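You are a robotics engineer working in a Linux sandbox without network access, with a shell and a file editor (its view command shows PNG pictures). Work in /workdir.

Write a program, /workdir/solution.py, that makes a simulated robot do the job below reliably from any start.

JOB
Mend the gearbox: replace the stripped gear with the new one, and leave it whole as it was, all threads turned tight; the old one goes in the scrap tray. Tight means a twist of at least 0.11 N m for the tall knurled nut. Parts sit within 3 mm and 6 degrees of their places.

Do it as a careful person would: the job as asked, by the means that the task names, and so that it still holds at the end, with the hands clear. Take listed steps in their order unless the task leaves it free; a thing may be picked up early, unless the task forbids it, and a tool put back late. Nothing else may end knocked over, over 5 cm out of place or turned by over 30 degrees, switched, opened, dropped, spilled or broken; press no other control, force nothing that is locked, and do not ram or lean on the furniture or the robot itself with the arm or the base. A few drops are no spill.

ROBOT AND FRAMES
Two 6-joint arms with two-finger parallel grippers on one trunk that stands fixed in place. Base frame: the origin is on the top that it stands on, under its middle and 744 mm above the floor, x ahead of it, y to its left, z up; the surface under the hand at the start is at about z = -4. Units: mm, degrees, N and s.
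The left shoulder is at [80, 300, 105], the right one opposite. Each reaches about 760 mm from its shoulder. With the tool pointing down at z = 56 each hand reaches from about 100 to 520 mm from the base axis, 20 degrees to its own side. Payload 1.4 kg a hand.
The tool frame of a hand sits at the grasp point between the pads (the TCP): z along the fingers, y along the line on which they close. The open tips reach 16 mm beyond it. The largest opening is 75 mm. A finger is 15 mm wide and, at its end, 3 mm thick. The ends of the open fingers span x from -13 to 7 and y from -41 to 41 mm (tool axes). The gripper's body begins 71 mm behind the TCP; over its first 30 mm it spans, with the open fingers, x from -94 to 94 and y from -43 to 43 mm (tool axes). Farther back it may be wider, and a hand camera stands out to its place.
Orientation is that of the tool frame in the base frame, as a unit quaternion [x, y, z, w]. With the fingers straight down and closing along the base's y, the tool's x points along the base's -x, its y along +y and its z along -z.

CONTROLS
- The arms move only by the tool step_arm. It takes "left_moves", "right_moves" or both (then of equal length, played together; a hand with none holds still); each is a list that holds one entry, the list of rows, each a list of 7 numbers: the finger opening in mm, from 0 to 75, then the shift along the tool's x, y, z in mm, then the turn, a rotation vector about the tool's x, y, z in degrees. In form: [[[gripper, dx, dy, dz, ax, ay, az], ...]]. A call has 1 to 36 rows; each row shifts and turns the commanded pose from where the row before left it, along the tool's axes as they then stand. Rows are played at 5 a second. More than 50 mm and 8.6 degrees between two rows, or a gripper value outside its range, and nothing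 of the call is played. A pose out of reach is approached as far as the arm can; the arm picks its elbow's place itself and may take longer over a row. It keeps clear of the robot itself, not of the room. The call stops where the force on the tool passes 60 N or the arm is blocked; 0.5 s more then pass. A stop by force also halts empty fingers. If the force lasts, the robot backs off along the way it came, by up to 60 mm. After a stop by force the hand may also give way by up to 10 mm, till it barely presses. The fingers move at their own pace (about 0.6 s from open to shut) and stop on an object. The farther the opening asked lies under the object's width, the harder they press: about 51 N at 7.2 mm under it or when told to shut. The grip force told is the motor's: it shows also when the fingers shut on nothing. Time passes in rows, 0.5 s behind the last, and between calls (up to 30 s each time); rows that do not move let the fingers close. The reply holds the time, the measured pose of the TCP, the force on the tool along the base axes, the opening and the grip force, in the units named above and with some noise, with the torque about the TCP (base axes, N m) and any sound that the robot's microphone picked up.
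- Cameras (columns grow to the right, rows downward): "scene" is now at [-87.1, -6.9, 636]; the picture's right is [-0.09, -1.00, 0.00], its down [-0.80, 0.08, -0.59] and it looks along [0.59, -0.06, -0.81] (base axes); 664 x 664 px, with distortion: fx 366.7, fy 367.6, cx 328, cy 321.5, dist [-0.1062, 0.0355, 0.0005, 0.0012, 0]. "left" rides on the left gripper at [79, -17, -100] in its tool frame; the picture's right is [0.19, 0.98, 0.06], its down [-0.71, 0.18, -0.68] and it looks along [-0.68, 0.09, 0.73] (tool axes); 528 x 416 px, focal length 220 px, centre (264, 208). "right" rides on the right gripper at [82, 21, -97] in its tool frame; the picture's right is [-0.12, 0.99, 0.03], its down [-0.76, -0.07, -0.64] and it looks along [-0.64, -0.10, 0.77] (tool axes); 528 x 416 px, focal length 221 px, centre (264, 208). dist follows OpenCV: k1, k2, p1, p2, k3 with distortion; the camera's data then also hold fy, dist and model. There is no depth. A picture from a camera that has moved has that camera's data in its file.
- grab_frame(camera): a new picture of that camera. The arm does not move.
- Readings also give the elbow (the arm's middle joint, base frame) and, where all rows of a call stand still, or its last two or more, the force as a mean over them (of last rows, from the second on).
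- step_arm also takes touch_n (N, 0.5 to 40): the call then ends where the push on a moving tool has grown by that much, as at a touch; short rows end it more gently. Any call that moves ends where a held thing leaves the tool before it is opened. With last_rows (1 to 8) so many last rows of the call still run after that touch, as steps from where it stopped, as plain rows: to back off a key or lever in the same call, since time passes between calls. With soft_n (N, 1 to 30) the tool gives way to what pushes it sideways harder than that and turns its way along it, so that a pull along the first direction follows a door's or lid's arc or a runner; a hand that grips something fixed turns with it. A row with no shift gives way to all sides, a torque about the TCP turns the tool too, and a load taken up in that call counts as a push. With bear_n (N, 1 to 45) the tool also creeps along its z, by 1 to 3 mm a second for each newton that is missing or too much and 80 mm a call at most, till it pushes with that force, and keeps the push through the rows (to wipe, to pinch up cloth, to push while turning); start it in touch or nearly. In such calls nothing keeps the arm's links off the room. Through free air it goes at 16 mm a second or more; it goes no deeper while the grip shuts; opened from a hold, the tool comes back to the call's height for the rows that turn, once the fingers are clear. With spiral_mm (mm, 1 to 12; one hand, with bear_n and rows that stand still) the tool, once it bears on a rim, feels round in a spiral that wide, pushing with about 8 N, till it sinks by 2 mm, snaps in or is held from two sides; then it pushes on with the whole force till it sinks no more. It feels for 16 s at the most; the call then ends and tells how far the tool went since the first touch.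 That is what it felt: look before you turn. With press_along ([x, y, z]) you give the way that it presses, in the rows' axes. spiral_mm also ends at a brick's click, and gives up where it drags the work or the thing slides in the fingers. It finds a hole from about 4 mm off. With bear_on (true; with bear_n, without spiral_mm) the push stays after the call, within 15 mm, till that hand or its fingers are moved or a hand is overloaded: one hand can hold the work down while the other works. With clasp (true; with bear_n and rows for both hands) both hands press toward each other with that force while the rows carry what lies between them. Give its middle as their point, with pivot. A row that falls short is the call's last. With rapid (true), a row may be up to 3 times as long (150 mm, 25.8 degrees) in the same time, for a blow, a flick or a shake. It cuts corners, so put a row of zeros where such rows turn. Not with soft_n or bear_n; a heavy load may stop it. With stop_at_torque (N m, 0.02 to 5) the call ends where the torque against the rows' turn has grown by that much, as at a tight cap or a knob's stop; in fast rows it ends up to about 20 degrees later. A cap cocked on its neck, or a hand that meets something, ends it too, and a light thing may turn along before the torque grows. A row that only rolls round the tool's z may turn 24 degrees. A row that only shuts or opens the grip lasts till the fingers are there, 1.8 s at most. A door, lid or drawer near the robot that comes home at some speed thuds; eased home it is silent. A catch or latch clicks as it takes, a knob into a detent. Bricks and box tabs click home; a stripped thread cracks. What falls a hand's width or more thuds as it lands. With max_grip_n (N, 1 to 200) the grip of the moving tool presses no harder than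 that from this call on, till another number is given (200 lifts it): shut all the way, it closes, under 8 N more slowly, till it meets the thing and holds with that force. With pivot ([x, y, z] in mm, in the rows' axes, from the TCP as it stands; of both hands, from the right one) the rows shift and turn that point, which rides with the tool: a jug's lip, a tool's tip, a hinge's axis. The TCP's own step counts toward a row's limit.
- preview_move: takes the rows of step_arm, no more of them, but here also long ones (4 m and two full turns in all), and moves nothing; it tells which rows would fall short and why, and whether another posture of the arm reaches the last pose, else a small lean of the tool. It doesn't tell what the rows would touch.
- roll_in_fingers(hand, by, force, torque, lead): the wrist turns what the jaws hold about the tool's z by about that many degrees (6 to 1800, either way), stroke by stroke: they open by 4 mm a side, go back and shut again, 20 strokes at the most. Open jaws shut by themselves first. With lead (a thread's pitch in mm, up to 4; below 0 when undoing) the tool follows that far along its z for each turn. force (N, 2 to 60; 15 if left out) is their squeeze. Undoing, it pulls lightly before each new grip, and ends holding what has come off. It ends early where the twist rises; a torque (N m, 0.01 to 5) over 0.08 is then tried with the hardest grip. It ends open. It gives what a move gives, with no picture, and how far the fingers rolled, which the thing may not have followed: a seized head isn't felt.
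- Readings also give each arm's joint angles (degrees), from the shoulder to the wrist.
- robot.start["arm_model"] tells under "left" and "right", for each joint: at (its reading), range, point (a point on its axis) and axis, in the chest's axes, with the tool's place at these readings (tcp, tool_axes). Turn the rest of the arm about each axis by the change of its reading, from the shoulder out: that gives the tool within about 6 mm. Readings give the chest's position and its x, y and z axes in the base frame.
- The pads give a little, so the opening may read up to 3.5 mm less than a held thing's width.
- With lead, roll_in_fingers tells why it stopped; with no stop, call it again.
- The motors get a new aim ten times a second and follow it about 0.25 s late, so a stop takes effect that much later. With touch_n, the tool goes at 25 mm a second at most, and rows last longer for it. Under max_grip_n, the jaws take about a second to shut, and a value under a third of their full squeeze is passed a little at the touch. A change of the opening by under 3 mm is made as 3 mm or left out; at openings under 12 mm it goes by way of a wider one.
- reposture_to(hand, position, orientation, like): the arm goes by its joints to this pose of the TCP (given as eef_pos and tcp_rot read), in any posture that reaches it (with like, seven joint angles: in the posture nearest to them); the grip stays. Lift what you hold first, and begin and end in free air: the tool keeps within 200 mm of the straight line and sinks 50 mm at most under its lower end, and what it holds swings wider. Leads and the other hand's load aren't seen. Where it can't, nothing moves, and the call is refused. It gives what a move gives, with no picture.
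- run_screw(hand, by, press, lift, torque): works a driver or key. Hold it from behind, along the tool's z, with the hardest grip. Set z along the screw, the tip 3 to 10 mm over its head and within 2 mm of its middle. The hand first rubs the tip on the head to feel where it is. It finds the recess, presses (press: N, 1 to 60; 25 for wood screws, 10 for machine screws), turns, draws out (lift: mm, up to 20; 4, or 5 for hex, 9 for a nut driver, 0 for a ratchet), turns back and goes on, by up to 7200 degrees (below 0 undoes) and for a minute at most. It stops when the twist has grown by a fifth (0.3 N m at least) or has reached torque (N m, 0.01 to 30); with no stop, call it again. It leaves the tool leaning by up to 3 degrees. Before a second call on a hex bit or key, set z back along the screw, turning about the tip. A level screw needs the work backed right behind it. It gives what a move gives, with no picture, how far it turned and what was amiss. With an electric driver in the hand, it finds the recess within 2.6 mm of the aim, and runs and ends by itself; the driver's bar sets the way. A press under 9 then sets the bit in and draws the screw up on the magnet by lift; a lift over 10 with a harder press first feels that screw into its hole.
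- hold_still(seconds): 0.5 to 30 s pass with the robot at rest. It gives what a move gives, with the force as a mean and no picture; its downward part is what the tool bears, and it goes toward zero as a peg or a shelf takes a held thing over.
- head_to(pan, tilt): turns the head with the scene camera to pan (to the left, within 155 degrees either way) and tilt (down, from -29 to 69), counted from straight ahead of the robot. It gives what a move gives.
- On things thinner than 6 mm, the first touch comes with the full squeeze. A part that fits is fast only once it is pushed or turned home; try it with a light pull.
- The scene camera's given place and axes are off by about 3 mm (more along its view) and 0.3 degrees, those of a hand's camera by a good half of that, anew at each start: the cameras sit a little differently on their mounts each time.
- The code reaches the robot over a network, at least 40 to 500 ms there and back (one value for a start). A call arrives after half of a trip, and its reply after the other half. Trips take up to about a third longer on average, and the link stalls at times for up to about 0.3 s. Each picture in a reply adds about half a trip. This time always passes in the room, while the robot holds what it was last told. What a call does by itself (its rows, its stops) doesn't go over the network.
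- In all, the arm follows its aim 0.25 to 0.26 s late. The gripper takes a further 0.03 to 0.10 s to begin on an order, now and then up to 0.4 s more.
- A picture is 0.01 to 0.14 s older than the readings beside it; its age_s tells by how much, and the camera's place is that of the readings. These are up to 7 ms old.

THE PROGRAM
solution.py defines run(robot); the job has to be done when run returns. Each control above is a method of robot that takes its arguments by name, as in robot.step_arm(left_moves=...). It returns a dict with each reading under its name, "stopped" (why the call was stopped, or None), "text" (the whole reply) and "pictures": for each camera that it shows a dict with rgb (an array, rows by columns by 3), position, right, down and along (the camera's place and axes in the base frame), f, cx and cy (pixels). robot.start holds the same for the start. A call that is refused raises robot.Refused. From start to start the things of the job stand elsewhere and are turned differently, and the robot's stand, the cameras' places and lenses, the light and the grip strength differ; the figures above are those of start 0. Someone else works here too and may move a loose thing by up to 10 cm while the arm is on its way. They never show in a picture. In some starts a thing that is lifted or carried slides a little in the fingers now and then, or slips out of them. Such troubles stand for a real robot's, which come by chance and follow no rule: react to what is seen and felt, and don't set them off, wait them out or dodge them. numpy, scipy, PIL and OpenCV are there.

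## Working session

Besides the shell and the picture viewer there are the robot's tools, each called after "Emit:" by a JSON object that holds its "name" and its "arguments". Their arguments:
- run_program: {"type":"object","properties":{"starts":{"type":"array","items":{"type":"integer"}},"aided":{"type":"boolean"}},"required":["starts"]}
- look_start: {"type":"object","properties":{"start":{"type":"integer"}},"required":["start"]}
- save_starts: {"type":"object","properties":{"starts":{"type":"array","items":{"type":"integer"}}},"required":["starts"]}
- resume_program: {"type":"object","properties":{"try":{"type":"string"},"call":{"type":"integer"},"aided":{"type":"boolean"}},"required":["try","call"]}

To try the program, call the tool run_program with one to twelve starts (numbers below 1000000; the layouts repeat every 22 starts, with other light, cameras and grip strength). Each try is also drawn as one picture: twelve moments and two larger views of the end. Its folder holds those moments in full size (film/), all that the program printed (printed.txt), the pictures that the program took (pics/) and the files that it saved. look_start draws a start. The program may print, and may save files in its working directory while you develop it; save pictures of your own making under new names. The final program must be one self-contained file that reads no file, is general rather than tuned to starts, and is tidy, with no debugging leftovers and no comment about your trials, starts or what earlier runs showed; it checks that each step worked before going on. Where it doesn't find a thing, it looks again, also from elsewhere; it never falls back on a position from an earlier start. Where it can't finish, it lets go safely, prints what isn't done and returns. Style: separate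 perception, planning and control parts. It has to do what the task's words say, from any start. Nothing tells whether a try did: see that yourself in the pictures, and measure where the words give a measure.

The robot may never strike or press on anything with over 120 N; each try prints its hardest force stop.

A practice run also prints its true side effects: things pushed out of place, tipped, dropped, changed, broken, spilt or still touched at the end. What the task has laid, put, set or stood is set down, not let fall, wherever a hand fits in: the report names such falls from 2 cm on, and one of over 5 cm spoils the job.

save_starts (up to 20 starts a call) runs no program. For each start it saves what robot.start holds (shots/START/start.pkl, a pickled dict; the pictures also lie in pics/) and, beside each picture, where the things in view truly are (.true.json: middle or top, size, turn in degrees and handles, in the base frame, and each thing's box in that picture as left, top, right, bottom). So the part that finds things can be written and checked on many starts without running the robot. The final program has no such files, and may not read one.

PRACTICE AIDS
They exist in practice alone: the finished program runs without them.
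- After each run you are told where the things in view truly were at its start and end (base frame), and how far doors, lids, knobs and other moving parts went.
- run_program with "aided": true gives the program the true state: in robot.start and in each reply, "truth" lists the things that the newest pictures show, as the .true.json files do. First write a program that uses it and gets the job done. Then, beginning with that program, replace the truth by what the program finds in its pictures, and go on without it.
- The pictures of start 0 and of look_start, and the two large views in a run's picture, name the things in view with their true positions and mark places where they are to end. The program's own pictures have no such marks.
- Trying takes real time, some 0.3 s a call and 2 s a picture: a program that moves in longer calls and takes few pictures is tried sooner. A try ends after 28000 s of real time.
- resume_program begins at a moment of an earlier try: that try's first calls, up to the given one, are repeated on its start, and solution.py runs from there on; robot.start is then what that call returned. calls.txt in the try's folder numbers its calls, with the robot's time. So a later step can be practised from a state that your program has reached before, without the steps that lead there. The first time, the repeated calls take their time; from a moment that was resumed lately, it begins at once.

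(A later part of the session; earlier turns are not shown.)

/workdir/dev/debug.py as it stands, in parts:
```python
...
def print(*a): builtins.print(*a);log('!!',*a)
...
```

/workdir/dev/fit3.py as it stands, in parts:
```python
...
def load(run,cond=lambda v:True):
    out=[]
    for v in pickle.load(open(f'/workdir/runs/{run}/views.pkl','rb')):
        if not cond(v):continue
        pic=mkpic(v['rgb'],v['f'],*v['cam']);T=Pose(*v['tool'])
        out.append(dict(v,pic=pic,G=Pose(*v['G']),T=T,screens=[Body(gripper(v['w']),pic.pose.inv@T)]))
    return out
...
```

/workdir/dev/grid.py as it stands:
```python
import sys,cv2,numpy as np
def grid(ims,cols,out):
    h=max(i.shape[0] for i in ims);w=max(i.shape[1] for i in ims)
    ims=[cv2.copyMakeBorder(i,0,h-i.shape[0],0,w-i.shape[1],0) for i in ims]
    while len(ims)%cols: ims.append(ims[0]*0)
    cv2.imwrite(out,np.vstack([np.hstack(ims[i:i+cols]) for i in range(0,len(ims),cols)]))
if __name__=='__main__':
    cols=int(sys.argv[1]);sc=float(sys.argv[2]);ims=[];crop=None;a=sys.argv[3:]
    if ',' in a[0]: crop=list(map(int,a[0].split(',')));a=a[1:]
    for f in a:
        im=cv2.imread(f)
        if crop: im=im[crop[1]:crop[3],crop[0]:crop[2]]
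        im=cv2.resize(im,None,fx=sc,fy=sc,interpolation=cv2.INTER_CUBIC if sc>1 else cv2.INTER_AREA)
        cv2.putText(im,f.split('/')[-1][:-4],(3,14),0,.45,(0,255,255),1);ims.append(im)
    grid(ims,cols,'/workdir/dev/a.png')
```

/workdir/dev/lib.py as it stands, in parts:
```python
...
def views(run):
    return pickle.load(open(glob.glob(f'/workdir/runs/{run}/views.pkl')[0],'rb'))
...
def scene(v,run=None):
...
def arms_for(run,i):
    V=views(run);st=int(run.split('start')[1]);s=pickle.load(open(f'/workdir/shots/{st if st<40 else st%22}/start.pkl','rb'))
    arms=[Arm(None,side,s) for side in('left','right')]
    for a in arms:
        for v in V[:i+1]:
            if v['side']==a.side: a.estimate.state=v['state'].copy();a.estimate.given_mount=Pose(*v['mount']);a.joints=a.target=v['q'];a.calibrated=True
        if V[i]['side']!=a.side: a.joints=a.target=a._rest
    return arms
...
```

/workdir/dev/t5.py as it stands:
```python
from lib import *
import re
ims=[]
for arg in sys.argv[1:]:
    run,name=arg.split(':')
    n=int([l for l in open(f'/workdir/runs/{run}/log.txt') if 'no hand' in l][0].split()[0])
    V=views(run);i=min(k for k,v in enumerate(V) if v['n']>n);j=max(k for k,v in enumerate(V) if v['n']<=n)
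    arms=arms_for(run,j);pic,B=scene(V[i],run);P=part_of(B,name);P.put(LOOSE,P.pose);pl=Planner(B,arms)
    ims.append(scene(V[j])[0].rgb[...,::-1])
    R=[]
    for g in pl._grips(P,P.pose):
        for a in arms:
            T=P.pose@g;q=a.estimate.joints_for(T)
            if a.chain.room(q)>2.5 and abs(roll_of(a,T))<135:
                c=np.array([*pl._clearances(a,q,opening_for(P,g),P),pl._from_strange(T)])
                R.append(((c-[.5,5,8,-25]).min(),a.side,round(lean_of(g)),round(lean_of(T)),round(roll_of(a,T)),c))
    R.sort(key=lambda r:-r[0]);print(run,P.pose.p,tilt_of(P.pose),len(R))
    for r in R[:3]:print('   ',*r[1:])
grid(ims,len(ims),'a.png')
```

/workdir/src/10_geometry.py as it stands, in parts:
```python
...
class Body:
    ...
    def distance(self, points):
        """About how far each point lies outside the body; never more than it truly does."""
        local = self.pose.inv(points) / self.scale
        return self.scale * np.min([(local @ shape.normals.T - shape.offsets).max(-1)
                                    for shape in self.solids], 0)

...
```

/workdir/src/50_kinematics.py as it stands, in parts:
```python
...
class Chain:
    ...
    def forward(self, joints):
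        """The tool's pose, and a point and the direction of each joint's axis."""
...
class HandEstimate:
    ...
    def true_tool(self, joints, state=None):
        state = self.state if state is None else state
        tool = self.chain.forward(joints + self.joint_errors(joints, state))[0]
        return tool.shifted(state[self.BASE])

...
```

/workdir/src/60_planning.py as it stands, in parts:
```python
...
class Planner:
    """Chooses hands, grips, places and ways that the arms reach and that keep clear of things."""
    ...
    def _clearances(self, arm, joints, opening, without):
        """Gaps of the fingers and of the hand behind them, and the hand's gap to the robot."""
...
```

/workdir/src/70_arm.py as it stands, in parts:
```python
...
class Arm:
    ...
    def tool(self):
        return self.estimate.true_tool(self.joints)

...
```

```bash
cd /workdir && for s in 0 12; do sed -n '/FAULT drop/,$p' runs/027_start$s/log.txt | grep -v "look [0-9]\|sight" | cut -c1-170 | head -42; echo; done
```

```text
 204  299s    FAULT drop lid held [  5.8 -19.4 102.3] tilt 0 | true-est [ 1.4 -1.3  0.7] tilt 0 1 12
 207  301s    FAULT now lid held [  6.4 -19.9 102.1] tilt 0 | true-est [  -2.9 -108.8  -87.1] tilt 153
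 207  301s  !! Trouble: the held thing left the tool.
 207  301s  recover
 210  306s  take_off lid
 222  319s    look_round [207.8 133.2   5. ] 3 
 237  336s     look_round [202.1 129.3  35.1] 5 cpu 1.3
 237  336s    _measure lid loose [   4.3 -128.3   15.9] tilt 153 | true-est [-0.9 -0.4 -0.9] tilt 153 cpu 1.9
 237  336s   find lid loose [   4.3 -128.3   15.9] tilt 153 | true-est [-0.9 -0.4 -0.9] tilt 153 cpu 9.9
 237  336s   find lid loose [   4.3 -128.3   15.9] tilt 153 | true-est [-0.9 -0.4 -0.9] tilt 153 
 237  336s   park lid
 237  336s     find lid loose [   4.3 -128.3   15.9] tilt 153 | true-est [-0.9 -0.4 -0.9] tilt 153 
 241  336s     grasp right lean 150 world 39 roll -21 at [205.1 127.1  22.8] 
 255  352s     grasp right lean 150 world 39 roll -21 at [205.1 127.1  22.8] 
 257  358s     confirm lid moved [ 0.   1.5  0.1 -0.2  0.1 -0.2] 
 264  367s    take lid held [   4.9 -129.1   25.7] tilt 154 | true-est [ 0.6 -0.4 -0.7] tilt 154 w 16.2 cpu 2.1
 267  367s    parking [ 197.9 -112.    46.7] tilt 68 roll -115 
 267  367s  !! Trouble: there is no clear way for the right hand.
 267  367s  recover
 269  374s  take_off lid
 269  374s   find lid held [   6.4 -130.    47.8] tilt 154 | true-est [ 1.1  0.7 -0.8] tilt 154 place [-43.9  -0.   35. ] 
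 269  374s   find lid held [   6.4 -130.    47.8] tilt 154 | true-est [ 1.1  0.7 -0.8] tilt 154 place [-43.9  -0.   35. ] 
 269  374s   park lid
 272  374s    parking [ 197.9 -112.    46.7] tilt 68 roll -115 
 272  374s  !! Trouble: there is no clear way for the right hand.
 272  374s  recover
 274  380s  take_off lid
 274  380s   find lid held [   7.9 -130.2   69. ] tilt 154 | true-est [ 1.8  0.1 -1. ] tilt 154 place [-43.9  -0.   35. ] 
 274  380s   find lid held [   7.9 -130.2   69. ] tilt 154 | true-est [ 1.8  0.1 -1. ] tilt 154 place [-43.9  -0.   35. ] 
 274  380s   park lid
 277  380s    parking [ 197.9 -112.    46.7] tilt 68 roll -115 
 277  380s  !! Trouble: there is no clear way for the right hand.
 277  380s  recover
 279  386s  take_off lid
 279  386s   find lid held [   9.3 -130.5   90.7] tilt 154 | true-est [ 1.5 -0.4 -0.7] tilt 154 place [-43.9  -0.   35. ] 
 279  386s   find lid held [   9.3 -130.5   90.7] tilt 154 | true-est [ 1.5 -0.4 -0.7] tilt 154 place [-43.9  -0.   35. ] 
 279  386s   park lid
 282  386s    parking [ 197.9 -112.    46.7] tilt 68 roll -115 
 282  386s  !! Trouble: there is no clear way for the right hand.
 282  386s  recover
 284  392s  take_off lid
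 284  392s   find lid held [  11.2 -130.   112.1] tilt 154 | true-est [ 1.5 -0.7 -1.1] tilt 154 place [-43.9  -0.   35. ] 

 225  361s    FAULT drop lid held [ -1.   -1.1 119.7] tilt 0 | true-est [-0.6  0.5  1.3] tilt 0 1 13
 228  364s    FAULT now lid held [ -1.5  -0.6 120.1] tilt 0 | true-est [ -30.5 -131.6 -105.1] tilt 180
 228  364s  !! Trouble: the held thing left the tool.
 228  364s  recover
 231  367s  take_off lid
 243  383s    look_round [190.4 140.6   5. ] 3 
 258  404s     look_round [183.4 138.8  24.8] 5 cpu 1.2
 258  404s    _measure lid loose [ -30.5 -133.6   15.3] tilt 180 | true-est [-1.4  1.5 -0.3] tilt 180 cpu 1.7
 258  404s   find lid loose [ -30.5 -133.6   15.3] tilt 180 | true-est [-1.4  1.5 -0.3] tilt 180 cpu 10.7
 258  404s   find lid loose [ -30.5 -133.6   15.3] tilt 180 | true-est [-1.4  1.5 -0.3] tilt 180 
 258  404s   park lid
 258  404s     find lid loose [ -30.5 -133.6   15.3] tilt 180 | true-est [-1.4  1.5 -0.3] tilt 180 
 263  404s     grasp right lean 141 world 39 roll -80 at [183.6 137.9  23.8] 
 274  423s     grasp right lean 141 world 39 roll -80 at [183.6 137.9  23.8] 
 276  427s     confirm lid moved [ 3.5 -0.2  0.5 -0.1  0.2 -0.5] 
 287  444s    take lid held [ -28.5 -128.3   26.7] tilt 179 | true-est [-1.4 -2.8 -1.7] tilt 179 w 16.5 cpu 2.0
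 288  444s    parking [141.7  56.2  47.1] tilt 68 roll -102 
 288  444s  !! Trouble: there is no clear way for the right hand.
 288  444s  recover
 290  450s  take_off lid
 290  450s   find lid held [ -26.8 -127.6   48.8] tilt 179 | true-est [-2.1 -2.6 -1.8] tilt 179 place [-40.9   0.   41.6] 
 290  450s   find lid held [ -26.8 -127.6   48.8] tilt 179 | true-est [-2.1 -2.6 -1.8] tilt 179 place [-40.9   0.   41.6] 
 290  450s   park lid
 291  450s    parking [141.7  56.2  47.1] tilt 68 roll -103 
 291  450s  !! Trouble: there is no clear way for the right hand.
 291  450s  recover
 293  457s  take_off lid
 293  457s   find lid held [ -27.1 -128.    71.8] tilt 179 | true-est [-0.9 -4.2 -1.8] tilt 179 place [-40.9   0.   41.6] 
 293  457s   find lid held [ -27.1 -128.    71.8] tilt 179 | true-est [-0.9 -4.2 -1.8] tilt 179 place [-40.9   0.   41.6] 
 293  457s   park lid
 294  457s    parking [141.7  56.2  47.1] tilt 68 roll -102 
 294  457s  !! Trouble: there is no clear way for the right hand.
 294  457s  recover
 296  464s  take_off lid
 296  464s   find lid held [ -26.5 -128.    97.2] tilt 179 | true-est [-0.5 -4.2 -1.2] tilt 179 place [-40.9   0.   41.6] 
 296  464s   find lid held [ -26.5 -128.    97.2] tilt 179 | true-est [-0.5 -4.2 -1.2] tilt 179 place [-40.9   0.   41.6] 
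 296  464s   park lid
 297  464s    parking [141.7  56.2  47.1] tilt 68 roll -103 
 297  464s  !! Trouble: there is no clear way for the right hand.
 297  464s  recover
 299  471s  take_off lid
 299  471s   find lid held [ -26.8 -127.5  118.6] tilt 179 | true-est [-0.2 -4.7 -1.6] tilt 179 place [-40.9   0.   41.6] 
```

```bash
cd /workdir && sed -n '/FAULT drop/,$p' runs/027_start13/log.txt | grep -v "look [0-9]\|sight" | cut -c1-170 | grep -i -A22 "FAULT drop"; cd dev; python t5.py "027_start13:outer nut"
```

```text
 104  156s    FAULT drop outer nut held [ 37.5 -22.  111.3] tilt 2 | true-est [ 0.  -1.3  2.7] tilt 2 1 16
 107  158s    FAULT now outer nut held [ 38.6 -22.5 112.5] tilt 1 | true-est [-86.   22.7 -24.5] tilt 0
 107  158s  !! Trouble: the held thing left the tool.
 107  158s  recover
 110  162s  take_off outer nut
 122  180s    look_round [155.7 -87.5   5. ] 3 
 137  200s     look_round [152.1 -89.2  10.2] 5 cpu 1.3
 137  200s    _measure outer nut loose [ 112.  -143.8    7.1] tilt 91 | true-est [ 0.2 -2.6  0.9] tilt 90 cpu 1.7
 137  200s   find outer nut loose [ 112.  -143.8    7.1] tilt 91 | true-est [ 0.2 -2.6  0.9] tilt 90 cpu 5.6
 137  200s   find outer nut loose [ 112.  -143.8    7.1] tilt 91 | true-est [ 0.2 -2.6  0.9] tilt 90 
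 137  200s   park outer nut
 137  200s     find outer nut loose [ 112.  -143.8    7.1] tilt 91 | true-est [ 0.2 -2.6  0.9] tilt 90 
 145  200s     grasp right lean 64 world 27 roll -37 at [165.5 -81.9   2.5] 
 159  218s     grasp right lean 64 world 27 roll -37 at [165.5 -81.9   2.5] 
 161  225s     confirm outer nut moved [ 0.  -0.1  0.1 -0.   0.  -0. ] 
 170  236s    take outer nut held [ 112.2 -146.1   19.5] tilt 91 | true-est [-0.2 -3.3  0.5] tilt 90 w 14.8 cpu 1.7
 171  236s    parking [ 94.6 -75.   -2.3] tilt 20 roll -81 
 172  241s      > the right forearm leant on something, up to 15 N
 173  241s    check_hold outer nut held [  93.7 -205.4   43.4] tilt 21 | true-est [-3.6  1.   4.6] tilt 20 place [-16.1   0.   18.8] 
 174  242s       > the right forearm leant on something, up to 19 N
 175  243s       > the right forearm leant on something, up to 20 N
 176  244s       > the right forearm leant on something, up to 22 N
 177  245s       > the right forearm leant on something, up to 25 N
--
 629  805s   FAULT drop outer nut held [ 88.9  15.6 103.5] tilt 0 | true-est [ 0.7 -0.6  1.5] tilt 1 13 16
 632  808s   FAULT now outer nut held [ 89.3  15.1 103.9] tilt 0 | true-est [ 25.5  23.6 -95.9] tilt 90
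 632  808s  !! Trouble: the held thing left the tool.
 632  808s  recover
 635  812s  fit outer nut
 647  826s    look_round [331.5 -80.    5. ] 3 
 662  845s     look_round [336.4 -84.    9.2] 5 cpu 1.3
 662  845s    _measure outer nut loose [117.3  38.    7.4] tilt 89 | true-est [-2.4  0.7  0.6] tilt 90 cpu 1.7
 662  845s   find outer nut loose [117.3  38.    7.4] tilt 89 | true-est [-2.4  0.7  0.6] tilt 90 cpu 7.1
 662  845s    find outer nut loose [117.3  38.    7.4] tilt 89 | true-est [-2.4  0.7  0.6] tilt 90 
 662  845s    grasp None cpu 2.1
 662  845s  !! Trouble: no hand gets at the outer nut.
 662  845s  recover
 664  850s  fit outer nut
 675  863s    look_round [330.9 -79.1   5. ] 3 
 690  882s     look_round [336.6 -83.9   9.1] 5 cpu 1.3
 690  882s    _measure outer nut loose [115.2  38.3   7.7] tilt 89 | true-est [-0.4  0.4  0.3] tilt 90 cpu 1.7
 690  882s   find outer nut loose [115.2  38.3   7.7] tilt 89 | true-est [-0.4  0.4  0.3] tilt 90 cpu 7.2
 690  882s    find outer nut loose [115.2  38.3   7.7] tilt 89 | true-est [-0.4  0.4  0.3] tilt 90 
 690  882s    grasp None cpu 2.0
 690  882s  !! Trouble: no hand gets at the outer nut.
 690  882s  recover
 692  888s  fit outer nut
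027_start13 [322.51 -82.21   2.1 ] 88.88315559142482 57
    right 83 6 -51 [-2.44 16.43 40.   81.  ]
    right 68 21 -50 [-2.51 14.61 40.   39.  ]
    right 90 10 39 [ -2.54   5.1   40.   107.71]
```

View /workdir/dev/a.png

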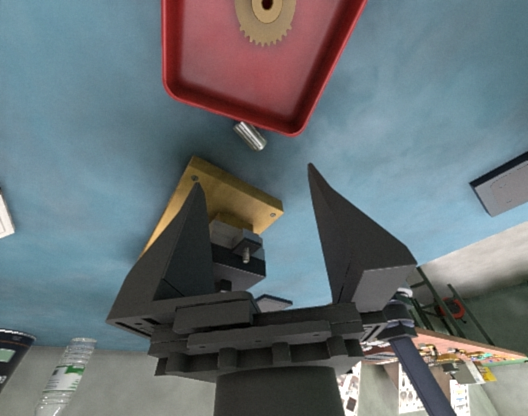

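```bash
cd /workdir && grep -H "leant on\|blocked" runs/*/log.txt | sed 's/runs\///; s/\/log.txt//' | cut -c1-120; sed -n '/^ 171 /,/^ 200 /p' runs/027_start13/log.txt | cut -c1-150; cd dev; cat > t10.py <<'E'
from lib import *
for run in ('027_start13',):
    H=pickle.load(open(f'/workdir/runs/{run}/hist.pkl','rb'));V=views(run)
    j=max(k for k,v in enumerate(V) if v['n']<=173);arms=arms_for(run,j);a=arms[1];_,B=scene(V[j],run)
    for n,tag,st in H:
        if 170<=n<=185:
            q,t,w,tq=st[1];tool,P,A=a.chain.forward(q)
            print(n,q,t-q,'elbow',P[2],'wrist',P[3],P[4],B.stand.distance(P[3:5]),a.estimate.true_tool(q).p-tool.p)
    print(Planner(B,arms)._clearances(a,H[173][2][1][1],28,B.nuts[0]))
E
python t10.py
```

```text
010_start21:     > 313 the left upper arm leant on something, up to 5 N
010_start21:     > 314 the left upper arm leant on something, up to 10 N
010_start21:     > 324 the left upper arm leant on something, up to 7 N
010_start7:     > 382 the left upper arm leant on something, up to 5 N
010_start7:     > 383 the left upper arm leant on something, up to 5 N
010_start7:     > 393 the left upper arm leant on something, up to 8 N
013_start10: 298  487s       > the right forearm leant on something, up to 12 N
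013_start10: 300  489s       > the right forearm leant on something, up to 59 N
013_start10: 300  489s       > stopped in row 5 (right hand): the arm was blocked (forearm on something outside); the co
013_start10: 300  489s  !! Trouble: the right hand stopped: stopped in row 5 (right hand): the arm was blocked (forearm 
013_start10: 301  490s     > the right forearm leant on something, up to 4 N
013_start10: 302  491s     > the right forearm leant on something, up to 8 N
027_start13: 172  241s      > the right forearm leant on something, up to 15 N
027_start13: 174  242s       > the right forearm leant on something, up to 19 N
027_start13: 175  243s       > the right forearm leant on something, up to 20 N
027_start13: 176  244s       > the right forearm leant on something, up to 22 N
027_start13: 177  245s       > the right forearm leant on something, up to 25 N
027_start13: 178  246s        > the right forearm leant on something, up to 29 N
027_start13: 179  247s     > the right forearm leant on something, up to 29 N
027_start13: 180  249s     > the right forearm leant on something, up to 22 N
 171  236s    parking [ 94.6 -75.   -2.3] tilt 20 roll -81 
 172  241s      > the right forearm leant on something, up to 15 N
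 173  241s     look 22 right NOFIX [0. 0. 0. 0. 0. 0.] s 0.990 drift [ 0.3  0.  -0.1]
 173  241s       sight outer nut 62 0.76 True [-0. -0.  0.  0.  0.  0.]
 173  241s       sight outer nut 61 0.87 True [-0.2 -0.2 -1.4  0.4 -1.7  0.1]
 173  241s    check_hold outer nut held [  93.7 -205.4   43.4] tilt 21 | true-est [-3.6  1.   4.6] tilt 20 place [-16.1   0.   18.8] 
 174  242s       > the right forearm leant on something, up to 19 N
 175  243s       > the right forearm leant on something, up to 20 N
 176  244s       > the right forearm leant on something, up to 22 N
 177  245s       > the right forearm leant on something, up to 25 N
 178  246s        > the right forearm leant on something, up to 29 N
 178  246s     lower 21.4 
 178  246s  !! Trouble: the outer nut didn't meet the ground where it should.
 178  246s  recover
 179  247s     > the right forearm leant on something, up to 29 N
 180  249s     > the right forearm leant on something, up to 22 N
 180  249s  take_off outer nut
 180  249s   find outer nut held [  94.7 -205.6   45. ] tilt 20 | true-est [-3.6  1.2  3. ] tilt 20 place [-16.1   0.   18.8] 
 180  249s   find outer nut held [  94.7 -205.6   45. ] tilt 20 | true-est [-3.6  1.2  3. ] tilt 20 place [-16.1   0.   18.8] 
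 180  249s   park outer nut
 186  249s    parking [ 285.  -274.6   -2.3] tilt 20 roll -96 
 188  257s     look 23 right NOFIX [0. 0. 0. 0. 0. 0.] s 0.990 drift [ 0.1 -0.   0. ]
 188  257s       sight outer nut 62 0.97 True [-0. -0.  0.  0. -0.  0.]
 188  257s       sight outer nut 63 0.90 True [-0.1  0.5  0.2  1.7 -0.1 -0. ]
 188  257s    check_hold outer nut held [303.6 -26.4  15. ] tilt 22 | true-est [-1.9  0.2  6. ] tilt 21 place [-16.1   0.   18.8] 
 199  269s     lower -3.0 
 202  273s     _let_go outer nut lost [300.4 -22.1  12.9] tilt 20 | true-est [ 3.6 -0.2  1.1] tilt 0 w 28.8 
 202  273s    _stand outer nut lost [300.4 -22.1  12.9] tilt 20 | true-est [ 3.6 -0.2  1.1] tilt 0 w 28.8 
 210  281s     look 24 right NOFIX [ 0.  0. -0. -0. -0. -0.] s 0.990 drift [-0.   0.1  0.1]
 212  283s     look 25 right NOFIX [ 0.  0. -0. -0.  0. -0.] s 0.990 drift [ 0.2 -0.1 -0.1]
 214  286s     look 26 right NOFIX [-0. -0. -0. -0. -0. -0.] s 0.990 drift [-0.1 -0.2  0.1]
 214  286s    look_round [ 290.5 -273.9    5. ] 3 
 219  291s      look 27 right NOFIX [ 0.  0. -0. -0. -0.  0.] s 0.990 drift [-0.2 -0.7  0.1]
 221  293s      look 28 right NOFIX [ 0.  0. -0. -0. -0. -0.] s 0.990 drift [0.4 0.2 0.2]
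 223  295s      look 29 right NOFIX [ 0.  0. -0. -0.  0. -0.] s 0.990 drift [-0.2  0.1  0.2]
 223  295s     look_round [ 286.3 -276.7   20. ] 3 
 223  295s    _measure outer nut loose [306.  -20.6  12.6] tilt 0 | true-est [-2.  -1.7  1.4] tilt 0 
 223  295s   find outer nut loose [306.  -20.6  12.6] tilt 0 | true-est [-2.  -1.7  1.4] tilt 0 cpu 4.5
 223  295s  take_off inner nut
 223  295s   find inner nut seated [-47.5   0.   85. ] tilt 0 | true-est [0.1 0.1 3. ] tilt 0 
 223  295s    stance left 15 lean 0 
 226  302s    look 30 left fix [-2.2 -2.   5.2 -0.5 -0.3  0. ] s 0.993 drift [-0.1  0.1  0.1]
 279  395s   unscrew inner nut held [-48.6  -1.1 112.3] tilt 0 | true-est [0.2 1.3 3.7] tilt 0 w 14.1 cpu 1.1
 279  395s   find inner nut held [-48.6  -1.1 112.3] tilt 0 | true-est [0.2 1.3 3.7] tilt 0 place [ 0.  0. 34.] 
 279  395s   park inner nut
 281  395s    parking [195.  90.  -5.] tilt 0 roll -47 
 283  400s     look 31 left fix [ 0.7  1.2 -1.   0.6 -0.   0.1] s 0.993 drift [ 0.1  0.2 -0. ]
 283  400s       sight inner nut 65 0.55 True [-0. -0.  0.  0.  0.  0.]
 283  400s       sight inner nut 63 0.83 True [-0.2 -0.8  1.  -0.5  0.1 -0. ]
 283  400s    check_hold inner nut held [-63.8 -92.9  29.1] tilt 0 | true-est [-1.5  0.9  1.9] tilt 0 place [-0.8 -0.  33. ] 
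 290  408s     lower -1.3 
 293  413s     _let_go inner nut loose [-64.4 -94.1  12.4] tilt 0 | true-est [-0.9  1.1  1.6] tilt 0 w 29.3 
 294  413s      look 32 left fix [-0.5  0.4  0.4 -0.  -0.  -0.1] s 0.993 drift [-0.5 -0.3 -0.4]
 294  413s        sight inner nut 107 0.88 True [-0.2  1.  -0.1 -0.  -0.  -0. ]
 294  413s     confirm inner nut moved [-0.2  1.  -0.1 -0.  -0.  -0. ] 
 294  413s    _stand inner nut loose [-65.4 -94.2  12.3] tilt 0 | true-est [0.1 1.1 1.7] tilt 0 w 29.3 
 294  413s   find inner nut loose [-65.4 -94.2  12.3] tilt 0 | true-est [0.1 1.1 1.7] tilt 0 
 294  413s  take_off lid
 294  413s   find lid seated [ 0.   0.  82.6] tilt 0 | true-est [-1.3  0.7  1.4] tilt 0 
 294  413s   find lid seated [ 0.   0.  82.6] tilt 0 | true-est [-1.3  0.7  1.4] tilt 0 
 294  413s   park lid
 294  413s     find lid seated [ 0.   0.  82.6] tilt 0 | true-est [-1.3  0.7  1.4] tilt 0 
 295  413s     grasp left lean 0 world 0 roll -38 at [292.2  30.   63.5] 
 297  417s     look 33 left fix [-0.2 -1.3  0.3 -0.2 -0.2  0. ] s 0.993 drift [-0.1  0.2 -0.2]
 310  433s    take lid held [  0.7  -0.1 107.7] tilt 0 | true-est [ 1.  -0.3  1.3] tilt 0 w 11.1 
 312  433s    parking [195. -60.  -5.] tilt 0 roll -18 
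 314  436s     look 34 left fix [ 0.3  1.  -1.2  0.2  0.3 -0. ] s 0.994 drift [-0.2 -0.  -0. ]
 314  436s       sight lid 177 0.89 True [-0.  -0.1  0.1  0.  -0.   0. ]
 314  436s       sight lid 176 0.94 True [-0.   0.1  0.7  0.9 -0.1  0.1]
 314  436s    check_hold lid held [  83.6 -101.7   27.9] tilt 0 | true-est [-1.2 -0.1  1.1] tilt 0 place [-0.1  0.  35.3] 
 322  445s     lower -0.0 
 325  450s     _let_go lid loose [  86.5 -100.9   14.8] tilt 1 | true-est [-1.9  1.   0.2] tilt 0 w 25.1 
 326  450s      look 35 left fix [ 1.6  0.9 -0.3  0.1  0.2  0.1] s 0.994 drift [-0.1 -0.1 -0.3]
 326  450s        sight lid 211 0.95 True [ 1.3  1.3  0.   0.1 -0.   0.4]
 326  450s     confirm lid moved [ 1.3  1.3  0.   0.1 -0.   0.4] 
 326  450s    _stand lid loose [ 85.4 -99.5  14.8] tilt 0 | true-est [-0.9 -0.4  0.2] tilt 0 w 25.1 
 326  450s   find lid loose [ 85.4 -99.5  14.8] tilt 0 | true-est [-0.9 -0.4  0.2] tilt 0 
 326  450s  scrap stripped gear
 326  450s    find stripped gear seated [-10.9  -3.   69.8] tilt 0 | true-est [0.4 0.2 0.2] tilt 0 
 335  450s    grasp right lean 0 world 0 roll 77 at [288.7  40.8  52.9] 
 338  461s    look 36 right fix [ 0.9  0.2  1.1 -0.1 -0.2  0. ] s 0.994 drift [-0.3  0.1  0.3]
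 349  476s   take stripped gear held [-10.3  -3.2  98. ] tilt 0 | true-est [-0.2  0.5  0. ] tilt 0 w 14.4 
 352  480s    look 37 right fix [-0.6 -0.1  1.5  0.3 -0.1 -0.1] s 0.994 drift [0.2 0.  0.1]
 352  480s      sight stripped gear 107 0.79 True [-0.  0. -0.  0. -0. -0.]
 352  480s      sight stripped gear 108 0.85 True [ 1.9  0.8 -1.6  1.  -2.4 -0. ]
 352  480s   check_hold stripped gear held [184.2  74.1  57.4] tilt 0 | true-est [ 0.5 -2.   0.6] tilt 0 place [-0. -0. 27.] 
 359  489s    lower -1.2 
 362  493s    _let_go stripped gear loose [183.6  74.4  15.2] tilt 0 | true-est [ 0.1 -1.3  0.8] tilt 0 w 29.4 
 363  493s     look 38 right fix [ 0.8 -0.6  0.1  0.  -0.1 -0.1] s 0.994 drift [-0.7  1.2  0.1]
 363  493s       sight stripped gear 129 0.88 True [ 0.5  0.2  0.  -0.  -0.  -0. ]
 363  493s    confirm stripped gear moved [ 0.5  0.2  0.  -0.  -0.  -0. ] 
 363  493s   _stand stripped gear loose [183.5  74.8  15.3] tilt 0 | true-est [ 0.3 -1.7  0.7] tilt 0 w 29.4 
 363  493s  fit new gear
 363  493s   find new gear loose [  -4.2 -161.4   11.5] tilt 0 | true-est [-1.6  0.2  0.5] tilt 0 
 363  493s    find new gear loose [  -4.2 -161.4   11.5] tilt 0 | true-est [-1.6  0.2  0.5] tilt 0 
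 373  493s    grasp right lean 8 world 8 roll -8 at [130.7  26.5  -5.4] 
 375  501s     look 39 right fix [-0.8 -0.1 -0.6 -0.1  0.2 -0. ] s 0.994 drift [-0.2  0.2  0.1]
 375  501s       sight new gear 156 0.70 True [-0.9  0.7  0.  -0.   0.  -0. ]
 375  501s    confirm new gear moved [-0.9  0.7  0.  -0.   0.  -0. ] 
 383  511s   take new gear held [  -5.1 -161.8   23.7] tilt 0 | true-est [-0.6  1.5  0.3] tilt 0 w 14.6 
 387  516s    look 40 right fix [ 0.4  0.4 -0.9 -0.1 -0.1 -0. ] s 0.994 drift [ 0.1 -0.   0.4]
 387  516s      sight new gear 108 0.63 True [ 0. -0. -0.  0.  0. -0.]
 387  516s      sight new gear 106 0.74 True [ 1.9 -1.4  3.5 -0.4 -0.7  0. ]
 387  516s   check_hold new gear held [-8.1 -2.8 98.3] tilt 0 | true-est [0.6 0.8 2.7] tilt 0 place [-2.6 -0.  26.7] 
 396  525s   lower 13.8 
 399  528s    look 41 right fix [ 0.3  0.3  0.   0.  -0.1  0. ] s 0.994 drift [-0.1  0.1  0.5]
 399  528s      sight new gear 108 0.61 True [ 0. -0. -0. -0.  0. -0.]
 399  528s      sight new gear 107 0.76 True [ 1.6 -1.3  3.4 -0.2 -0.4 -0. ]
 399  528s   check_hold new gear held [-10.8  -0.4 105.9] tilt 1 | true-est [-0.6 -0.3 -0.9] tilt 0 place [-0.   0.  23.7] 
 410  541s   lower 0.8 
 413  545s   _let_go new gear loose [-11.   -2.6  72.1] tilt 0 | true-est [ 0.5 -0.2 -2.1] tilt 0 w 28.6 
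 414  545s    look 42 right fix [-0.2  0.1 -0.3 -0.1  0.   0.1] s 0.994 drift [-0.4  0.   0.1]
 414  545s      sight new gear 133 0.79 True [-0.3 -0.2 -0.1  0.4  0.7  0. ]
 414  545s   confirm new gear moved [-0.3 -0.2 -0.1  0.4  0.7  0. ] 
 414  545s  fit lid
 414  545s   find lid loose [ 85.4 -99.5  14.8] tilt 0 | true-est [-0.9 -0.4  0.2] tilt 0 
 414  545s    find lid loose [ 85.4 -99.5  14.8] tilt 0 | true-est [-0.9 -0.4  0.2] tilt 0 
 417  545s    grasp right lean 8 world 8 roll 33 at [196.8 -60.   -4.3] 
 419  550s     look 43 right fix [ 0.2 -0.7 -0.1 -0.1  0.  -0.1] s 0.994 drift [-0.3  0.1  0.2]
 419  550s       sight lid 212 0.87 True [ 0.1  0.4 -0.5 -0.1  0.  -0.4]
 419  550s    confirm lid moved [ 0.1  0.4 -0.5 -0.1  0.  -0.4] 
 431  564s   take lid held [  85.7 -100.1   26.4] tilt 0 | true-est [-0.2  0.1  0.6] tilt 0 w 10.9 
 434  568s    look 44 right fix [-0.5 -0.3  0.5 -0.1  0.   0.1] s 0.994 drift [-0.2  0.4  0.3]
 434  568s      sight lid 183 0.64 True [-0.1  0.1  0.1 -0.   0.   0. ]
 434  568s      sight lid 181 0.84 True [-0.2  0.8  0.1 -0.3  0.3  0.1]
 434  568s   check_hold lid held [ -1.   -0.7 111.7] tilt 0 | true-est [0.6 0.4 1.3] tilt 0 place [ 3.6  0.1 36.3] 
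 444  580s   lower -0.3 
 447  584s   _let_go lid loose [ 0.4  0.7 82.7] tilt 0 | true-est [ 0.3 -0.1  1.3] tilt 0 w 24.9 
 448  584s    look 45 right fix [ 0.2 -0.2 -0.1 -0.1 -0.  -0. ] s 0.994 drift [ 1.  -0.4 -0.1]
 448  584s      sight lid 200 0.86 True [ 0.5 -0.5 -0.4 -0.4  0.2 -0.3]
 448  584s   confirm lid moved [ 0.5 -0.5 -0.4 -0.4  0.2 -0.3] 
 448  584s  fit inner nut
 448  584s   find inner nut loose [-65.4 -94.2  12.3] tilt 0 | true-est [0.1 1.1 1.7] tilt 0 
 448  584s    find inner nut loose [-65.4 -94.2  12.3] tilt 0 | true-est [0.1 1.1 1.7] tilt 0 
 458  584s    grasp right lean 8 world 8 roll 72 at [195.   90.8  -6.2] 
 460  590s     look 46 right fix [-0.8  0.1 -1.9 -0.  -0.1  0.1] s 0.994 drift [-0.2  0.1  0.4]
 460  590s       sight inner nut 107 0.79 True [-0.7 -0.4 -0.1 -0.   0.  -0. ]
 460  590s    confirm inner nut moved [-0.7 -0.4 -0.1 -0.   0.  -0. ] 
 473  604s   take inner nut held [-63.5 -92.9  24.1] tilt 0 | true-est [-2.7  0.9  0.9] tilt 1 w 14.4 
 478  610s    look 47 right fix [ 0.4  0.9  1.5  0.2 -0.1 -0.1] s 0.994 drift [ 0.1 -0.1 -0. ]
 478  610s      sight inner nut 76 0.30 False [ 0. -0.  0. -0.  0. -0.]
 478  610s      sight inner nut 67 0.91 True [ 1.1 -1.9 -0.3  2.9  1.7 -0. ]
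 478  610s   check_hold inner nut held [-44.5   1.5 109.2] tilt 3 | true-est [-0.8 -0.5  2.8] tilt 0 place [-2.5 -0.1 34.4] 
 485  619s   lower 2.3 
 488  623s   _let_go inner nut loose [-46.5   0.9  88. ] tilt 0 | true-est [-0.8 -0.7  3. ] tilt 0 w 29.3 
 489  623s    look 48 right fix [-0.4  0.6  0.6  0.   0.  -0. ] s 0.994 drift [ 0.4 -0.1  0.8]
 489  623s      sight inner nut 107 0.88 True [-0.2  0.4 -0.1 -0.   1.4  0. ]
 489  623s   confirm inner nut moved [-0.2  0.4 -0.1 -0.   1.4  0. ] 
 489  623s  tighten inner nut
 489  623s   stance left 15 lean 0 
 492  631s   look 49 left fix [-0.2 -1.3  3.5 -0.6 -0.4 -0.2] s 0.994 drift [ 0.   0.1 -0.1]
 613  784s    look 50 left fix [ 0.2  0.6 -0.6 -0.   0.2  0.2] s 0.994 drift [ 0.1  0.1 -0.3]
 613  784s      sight inner nut 108 1.00 True [-0.   0.5  0.8 -0.1 -0.2 -0. ]
 613  784s   confirm inner nut moved [-0.   0.5  0.8 -0.1 -0.2 -0. ] 
 613  784s   !! The inner nut is tight, at 0.26 N m.
 613  784s  fit outer nut
 613  784s   find outer nut loose [306.  -20.6  12.6] tilt 0 | true-est [-2.  -1.7  1.4] tilt 0 
 613  784s    find outer nut loose [306.  -20.6  12.6] tilt 0 | true-est [-2.  -1.7  1.4] tilt 0 
 615  784s    grasp right lean 0 world 0 roll 5 at [ 286.1 -276.6   -5.9] 
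 618  791s     look 51 right NOFIX [0. 0. 0. 0. 0. 0.] s 0.994 drift [ 0.  -0.1  0.1]
 618  791s       sight outer nut 107 0.83 True [ 0.9  0.6  0.  -0.  -0.  -0. ]
 618  791s    confirm outer nut moved [ 0.9  0.6  0.  -0.  -0.  -0. ] 
 627  802s   take outer nut held [305.  -17.4  26.2] tilt 0 | true-est [-2.  -2.9  0.8] tilt 0 w 14.3 
 629  805s   FAULT drop outer nut held [ 88.9  15.6 103.5] tilt 0 | true-est [ 0.7 -0.6  1.5] tilt 1 13 16
 632  808s   FAULT now outer nut held [ 89.3  15.1 103.9] tilt 0 | true-est [ 25.5  23.6 -95.9] tilt 90
 632  808s  !! Trouble: the held thing left the tool.
 632  808s  recover
 635  812s  fit outer nut
 643  822s     look 52 right fix [-0.1 -0.6  0.5  0.   0.1 -0.1] s 0.994 drift [-0.2  0.   0.2]
 645  824s     look 53 right fix [-0.8 -0.3  0.7  0.  -0.   0.2] s 0.994 drift [ 0.4  0.  -0. ]
 647  826s     look 54 right fix [ 0.2  0.5  0.1 -0.1 -0.1 -0.1] s 0.994 drift [-0.1  0.   0.3]
 647  826s    look_round [331.5 -80.    5. ] 3 
 654  834s      look 55 right NOFIX [-0. -0. -0.  0.  0.  0.] s 0.994 drift [ 0.  -0.1  0.1]
 656  836s      look 56 right fix [ 0.5 -0.1  0.5 -0.1 -0.1 -0.1] s 0.994 drift [0.2 0.4 0.1]
 658  840s      look 57 right fix [ 0.2 -0.5 -0.4 -0.1  0.1  0. ] s 0.994 drift [0.  0.2 0. ]
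 660  843s      look 58 right fix [-0.1 -0.3 -0.4 -0.   0.1 -0. ] s 0.994 drift [-0.1  0.2  0.3]
 662  845s      look 59 right fix [ 0.1  0.3 -0.   0.1 -0.  -0.1] s 0.994 drift [-1.   0.9  0.1]
 662  845s     look_round [336.4 -84.    9.2] 5 cpu 1.3
 662  845s    _measure outer nut loose [117.3  38.    7.4] tilt 89 | true-est [-2.4  0.7  0.6] tilt 90 cpu 1.7
 662  845s   find outer nut loose [117.3  38.    7.4] tilt 89 | true-est [-2.4  0.7  0.6] tilt 90 cpu 7.1
 662  845s    find outer nut loose [117.3  38.    7.4] tilt 89 | true-est [-2.4  0.7  0.6] tilt 90 
 662  845s    grasp None cpu 2.1
 662  845s  !! Trouble: no hand gets at the outer nut.
 662  845s  recover
 664  850s  fit outer nut
 671  858s     look 60 right fix [ 0.1 -0.1 -0.7 -0.   0.1 -0.1] s 0.994 drift [0.4 0.3 0.1]
 673  861s     look 61 right fix [-0.2 -0.5  0.4  0.1  0.   0.1] s 0.994 drift [0.2 0.4 0.4]
 675  863s     look 62 right fix [-0.3  1.1  0.3 -0.1 -0.1  0. ] s 0.994 drift [ 0.3 -0.1  0.2]
 675  863s    look_round [330.9 -79.1   5. ] 3 
 682  871s      look 63 right NOFIX [-0. -0. -0.  0.  0.  0.] s 0.994 drift [-0.   0.1  0.1]
 684  874s      look 64 right fix [ 0.  -0.3  1.  -0.1 -0.  -0. ] s 0.994 drift [0.1 0.1 0.2]
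 686  877s      look 65 right fix [-0.2  0.2 -0.8 -0.   0.1  0.1] s 0.994 drift [ 0.1 -0.1  0.1]
 688  880s      look 66 right fix [ 0.3 -0.5 -0.4 -0.   0.  -0.1] s 0.994 drift [-0.8  0.5  0.1]
 690  882s      look 67 right fix [-0.  -0.4 -0.3  0.  -0.  -0.2] s 0.994 drift [-0.1  0.4  0.6]
 690  882s     look_round [336.6 -83.9   9.1] 5 cpu 1.3
 690  882s    _measure outer nut loose [115.2  38.3   7.7] tilt 89 | true-est [-0.4  0.4  0.3] tilt 90 cpu 1.7
 690  882s   find outer nut loose [115.2  38.3   7.7] tilt 89 | true-est [-0.4  0.4  0.3] tilt 90 cpu 7.2
 690  882s    find outer nut loose [115.2  38.3   7.7] tilt 89 | true-est [-0.4  0.4  0.3] tilt 90 
 690  882s    grasp None cpu 2.0
 690  882s  !! Trouble: no hand gets at the outer nut.
 690  882s  recover
 692  888s  fit outer nut
 699  896s     look 68 right fix [ 0.2  0.2 -0.4  0.1  0.  -0. ] s 0.994 drift [-0.3  0.   0.4]
 701  898s     look 69 right fix [-0.2  0.3  0.6  0.2 -0.   0.2] s 0.994 drift [-0.1  0.2  0. ]
 703  901s     look 70 right fix [-0.2  0.6 -0.1 -0.1 -0.1  0. ] s 0.994 drift [-0.1  0.1  0.3]
 703  901s    look_round [331.2 -80.2   5. ] 3 
 710  908s      look 71 right NOFIX [-0. -0. -0. -0. -0.  0.] s 0.994 drift [ 0.  -0.2  0.2]
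 712  910s      look 72 right fix [ 0.1  0.5  0.5  0.  -0.1 -0.1] s 0.994 drift [-0.1  0.1 -0.1]
 714  912s      look 73 right fix [ 0.1 -0.6 -0.7 -0.1  0.1  0.1] s 0.994 drift [0.1 0.5 0.4]
 716  916s      look 74 right fix [-0.4 -0.2 -0.2 -0.   0.1 -0. ] s 0.994 drift [-0.1  0.2  0.4]
 718  918s      look 75 right fix [ 0.4 -0.3  0.1  0.  -0.1 -0.2] s 0.994 drift [-0.   0.1  0.2]
 718  918s     look_round [336.4 -84.9   9. ] 5 cpu 1.3
 718  918s    _measure outer nut loose [116.9  38.    6.8] tilt 89 | true-est [-2.1  0.7  1.2] tilt 90 cpu 1.7
 718  918s   find outer nut loose [116.9  38.    6.8] tilt 89 | true-est [-2.1  0.7  1.2] tilt 90 cpu 7.0
 718  918s    find outer nut loose [116.9  38.    6.8] tilt 89 | true-est [-2.1  0.7  1.2] tilt 90 
 718  918s    grasp None cpu 2.1
 718  918s  !! Trouble: no hand gets at the outer nut.
 718  918s  recover
 720  923s  fit outer nut
 727  931s     look 76 right fix [ 0.1 -0.2 -0.4 -0.   0.1 -0.1] s 0.994 drift [-0.3  0.3  0.5]
 729  934s     look 77 right fix [-0.4 -0.2  0.4  0.1  0.   0.2] s 0.994 drift [-0.   0.1  0.3]
 731  936s     look 78 right fix [ 0.1  0.8  0.2 -0.  -0.1 -0. ] s 0.994 drift [-0.2  0.2  0.1]
 731  936s    look_round [331.9 -80.1   5. ] 3 
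 738  943s      look 79 right NOFIX [-0. -0. -0. -0.  0.  0.] s 0.994 drift [0.  0.2 0.3]
 740  945s      look 80 right fix [ 0.4  0.   0.1  0.  -0.1 -0.1] s 0.994 drift [ 0.9 -1.4  1. ]
 742  949s      look 81 right fix [-0.2 -0.6 -0.5 -0.1  0.1  0.1] s 0.994 drift [0.1 0.3 0.1]
 744  952s      look 82 right fix [ 0.1 -0.3 -0.2 -0.   0.  -0.1] s 0.994 drift [-0.3  0.2  0.1]
 746  954s      look 83 right fix [ 0.   0.2 -0.1  0.1 -0.  -0.1] s 0.994 drift [-0.1  0.   0.1]
 746  954s     look_round [336.3 -84.    9.2] 5 cpu 1.4
 746  954s    _measure outer nut loose [115.1  38.6   7.3] tilt 89 | true-est [-0.2  0.2  0.7] tilt 90 cpu 1.7
 746  954s   find outer nut loose [115.1  38.6   7.3] tilt 89 | true-est [-0.2  0.2  0.7] tilt 90 cpu 6.7
 746  954s    find outer nut loose [115.1  38.6   7.3] tilt 89 | true-est [-0.2  0.2  0.7] tilt 90 
 746  954s    grasp None cpu 2.0
 746  954s  !! Trouble: no hand gets at the outer nut.
 746  954s  recover
 748  959s  fit outer nut
 755  968s     look 84 right fix [-0.2  0.3  0.1  0.1  0.1  0. ] s 0.994 drift [-0.1  0.2  0.3]
 757  970s     look 85 right fix [-0.2  0.2  0.4  0.1 -0.   0.1] s 0.994 drift [-0.1  0.2  0.1]
 759  972s     look 86 right fix [-0.2  0.4  0.2 -0.1 -0.1 -0. ] s 0.994 drift [-0.1  0.1 -0.1]
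 759  972s    look_round [331.2 -80.2   5. ] 3 
 766  979s      look 87 right NOFIX [-0.  0. -0.  0.  0.  0.] s 0.994 drift [ 0.3 -0.1  0.1]
 768  981s      look 88 right fix [ 0.1 -0.3  0.5 -0.  -0.  -0. ] s 0.994 drift [0.3 0.  0.1]
 770  985s      look 89 right fix [-0.  -0.7 -0.8 -0.1  0.1  0. ] s 0.994 drift [0.  0.3 0.1]
 772  988s      look 90 right fix [ 0.4 -0.3 -0.3 -0.  -0.  -0.1] s 0.994 drift [ 0.1 -0.   0.3]
 774  990s      look 91 right fix [ 0.1 -0.  -0.1  0.  -0.  -0.1] s 0.994 drift [-0.1  0.   0.4]
 774  990s     look_round [336.3 -84.2   9.5] 5 cpu 1.3
 774  990s    _measure outer nut loose [117.4  38.3   7.2] tilt 88 | true-est [-2.5  0.4  0.8] tilt 90 cpu 1.7
 774  990s   find outer nut loose [117.4  38.3   7.2] tilt 88 | true-est [-2.5  0.4  0.8] tilt 90 cpu 6.7
 774  990s    find outer nut loose [117.4  38.3   7.2] tilt 88 | true-est [-2.5  0.4  0.8] tilt 90 
 774  990s    grasp None cpu 2.2
 774  990s  !! Trouble: no hand gets at the outer nut.
 775  996s  !! Not done: screw on the outer nut.
 775  996s  real 747 cpu 82
170 [ 73.79 -19.83 144.94  33.95 106.45  43.28] [-0.55  0.04 -0.37  0.11 -0.04 -0.42] elbow [  40.51 -366.82  353.32] wrist [ 106.12 -141.2   261.53] [123.85 -80.39 206.51] [111.53 123.36] [ 3.6  -1.68  0.23]
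171 [ 73.79 -19.83 144.94  33.95 106.45  43.28] [-0.55  0.04 -0.37  0.11 -0.04 -0.42] elbow [  40.51 -366.82  353.32] wrist [ 106.12 -141.2   261.53] [123.85 -80.39 206.51] [111.53 123.36] [ 3.6  -1.68  0.23]
172 [ 49.68  22.08 117.    71.04  55.96  43.73] [-0.27  2.13  1.17 -2.2  -0.35 -0.26] elbow [ 137.1  -209.08  349.64] wrist [270.31 -52.14 203.82] [268.42 -54.45 119.97] [199.82 164.42] [-1.42 -2.37 -0.63]
173 [ 49.68  22.08 117.    71.04  55.96  43.73] [-0.27  2.13  1.17 -2.2  -0.35 -0.26] elbow [ 137.1  -209.08  349.64] wrist [270.31 -52.14 203.82] [268.42 -54.45 119.97] [199.82 164.42] [-1.42 -2.37 -0.63]
174 [ 49.57  21.91 117.65  69.71  55.76  43.09] [-0.16  2.87  0.8  -1.73 -0.15  0.38] elbow [ 136.8  -209.77  349.93] wrist [269.51 -54.03 202.38] [268.41 -55.39 118.5 ] [198.38 164.41] [-1.42 -2.35 -0.72]
175 [ 49.56  21.89 117.8   69.43  55.8   43.63] [-0.14  2.9   0.65 -1.45 -0.19 -0.16] elbow [ 136.75 -209.87  349.97] wrist [269.29 -54.41 201.97] [268.33 -55.61 118.08] [197.97 164.33] [-1.44 -2.35 -0.72]
176 [ 49.56  22.12 117.86  69.26  55.69  43.57] [-0.15  2.66  0.59 -1.28 -0.08 -0.1 ] elbow [ 137.39 -209.1   349.57] wrist [269.41 -54.21 200.51] [268.34 -55.55 116.62] [196.51 164.34] [-1.45 -2.35 -0.72]
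177 [ 49.57  22.68 117.78  69.32  55.63  43.27] [-0.16  2.11  0.67 -1.34 -0.02  0.2 ] elbow [ 138.91 -207.28  348.6 ] wrist [270.09 -53.31 197.87] [268.52 -55.23 114.  ] [193.87 164.52] [-1.45 -2.37 -0.67]
178 [ 49.53  22.71 117.81  69.07  55.63  43.66] [-0.08  2.51  0.85 -1.73 -0.02 -0.19] elbow [ 139.08 -207.23  348.53] wrist [270.27 -53.5  197.56] [268.86 -55.22 113.69] [193.56 164.86] [-1.47 -2.36 -0.68]
179 [ 49.61  22.32 117.57  69.65  55.59  43.75] [-0.08  0.39  0.24 -0.58  0.04 -0.09] elbow [ 137.85 -208.39  349.23] wrist [269.89 -53.21 200.5 ] [268.54 -54.87 116.62] [196.5  164.54] [-1.47 -2.36 -0.7 ]
180 [ 49.19  22.07 117.17  71.44  55.56  43.56] [ 0.26 -2.49 -1.67  3.07  0.07  0.09] elbow [ 137.83 -209.78  349.66] wrist [272.12 -54.31 203.27] [269.66 -57.23 119.45] [199.27 165.66] [-1.51 -2.36 -0.61]
181 [ 49.19  22.07 117.17  71.44  55.56  43.56] [ 0.26 -2.49 -1.67  3.07  0.07  0.09] elbow [ 137.83 -209.78  349.66] wrist [272.12 -54.31 203.27] [269.66 -57.23 119.45] [199.27 165.66] [-1.51 -2.36 -0.61]
182 [ 49.19  22.07 117.17  71.44  55.56  43.56] [ 0.26 -2.49 -1.67  3.07  0.07  0.09] elbow [ 137.83 -209.78  349.66] wrist [272.12 -54.31 203.27] [269.66 -57.23 119.45] [199.27 165.66] [-1.51 -2.36 -0.61]
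183 [ 49.19  22.07 117.17  71.44  55.56  43.56] [ 0.26 -2.49 -1.67  3.07  0.07  0.09] elbow [ 137.83 -209.78  349.66] wrist [272.12 -54.31 203.27] [269.66 -57.23 119.45] [199.27 165.66] [-1.51 -2.36 -0.61]
184 [ 49.19  22.07 117.17  71.44  55.56  43.56] [ 0.26 -2.49 -1.67  3.07  0.07  0.09] elbow [ 137.83 -209.78  349.66] wrist [272.12 -54.31 203.27] [269.66 -57.23 119.45] [199.27 165.66] [-1.51 -2.36 -0.61]
185 [ 49.19  22.07 117.17  71.44  55.56  43.56] [ 0.26 -2.49 -1.67  3.07  0.07  0.09] elbow [ 137.83 -209.78  349.66] wrist [272.12 -54.31 203.27] [269.66 -57.23 119.45] [199.27 165.66] [-1.51 -2.36 -0.61]
(np.float64(28.022418980619058), 10.517415683698685, 40.0)
```

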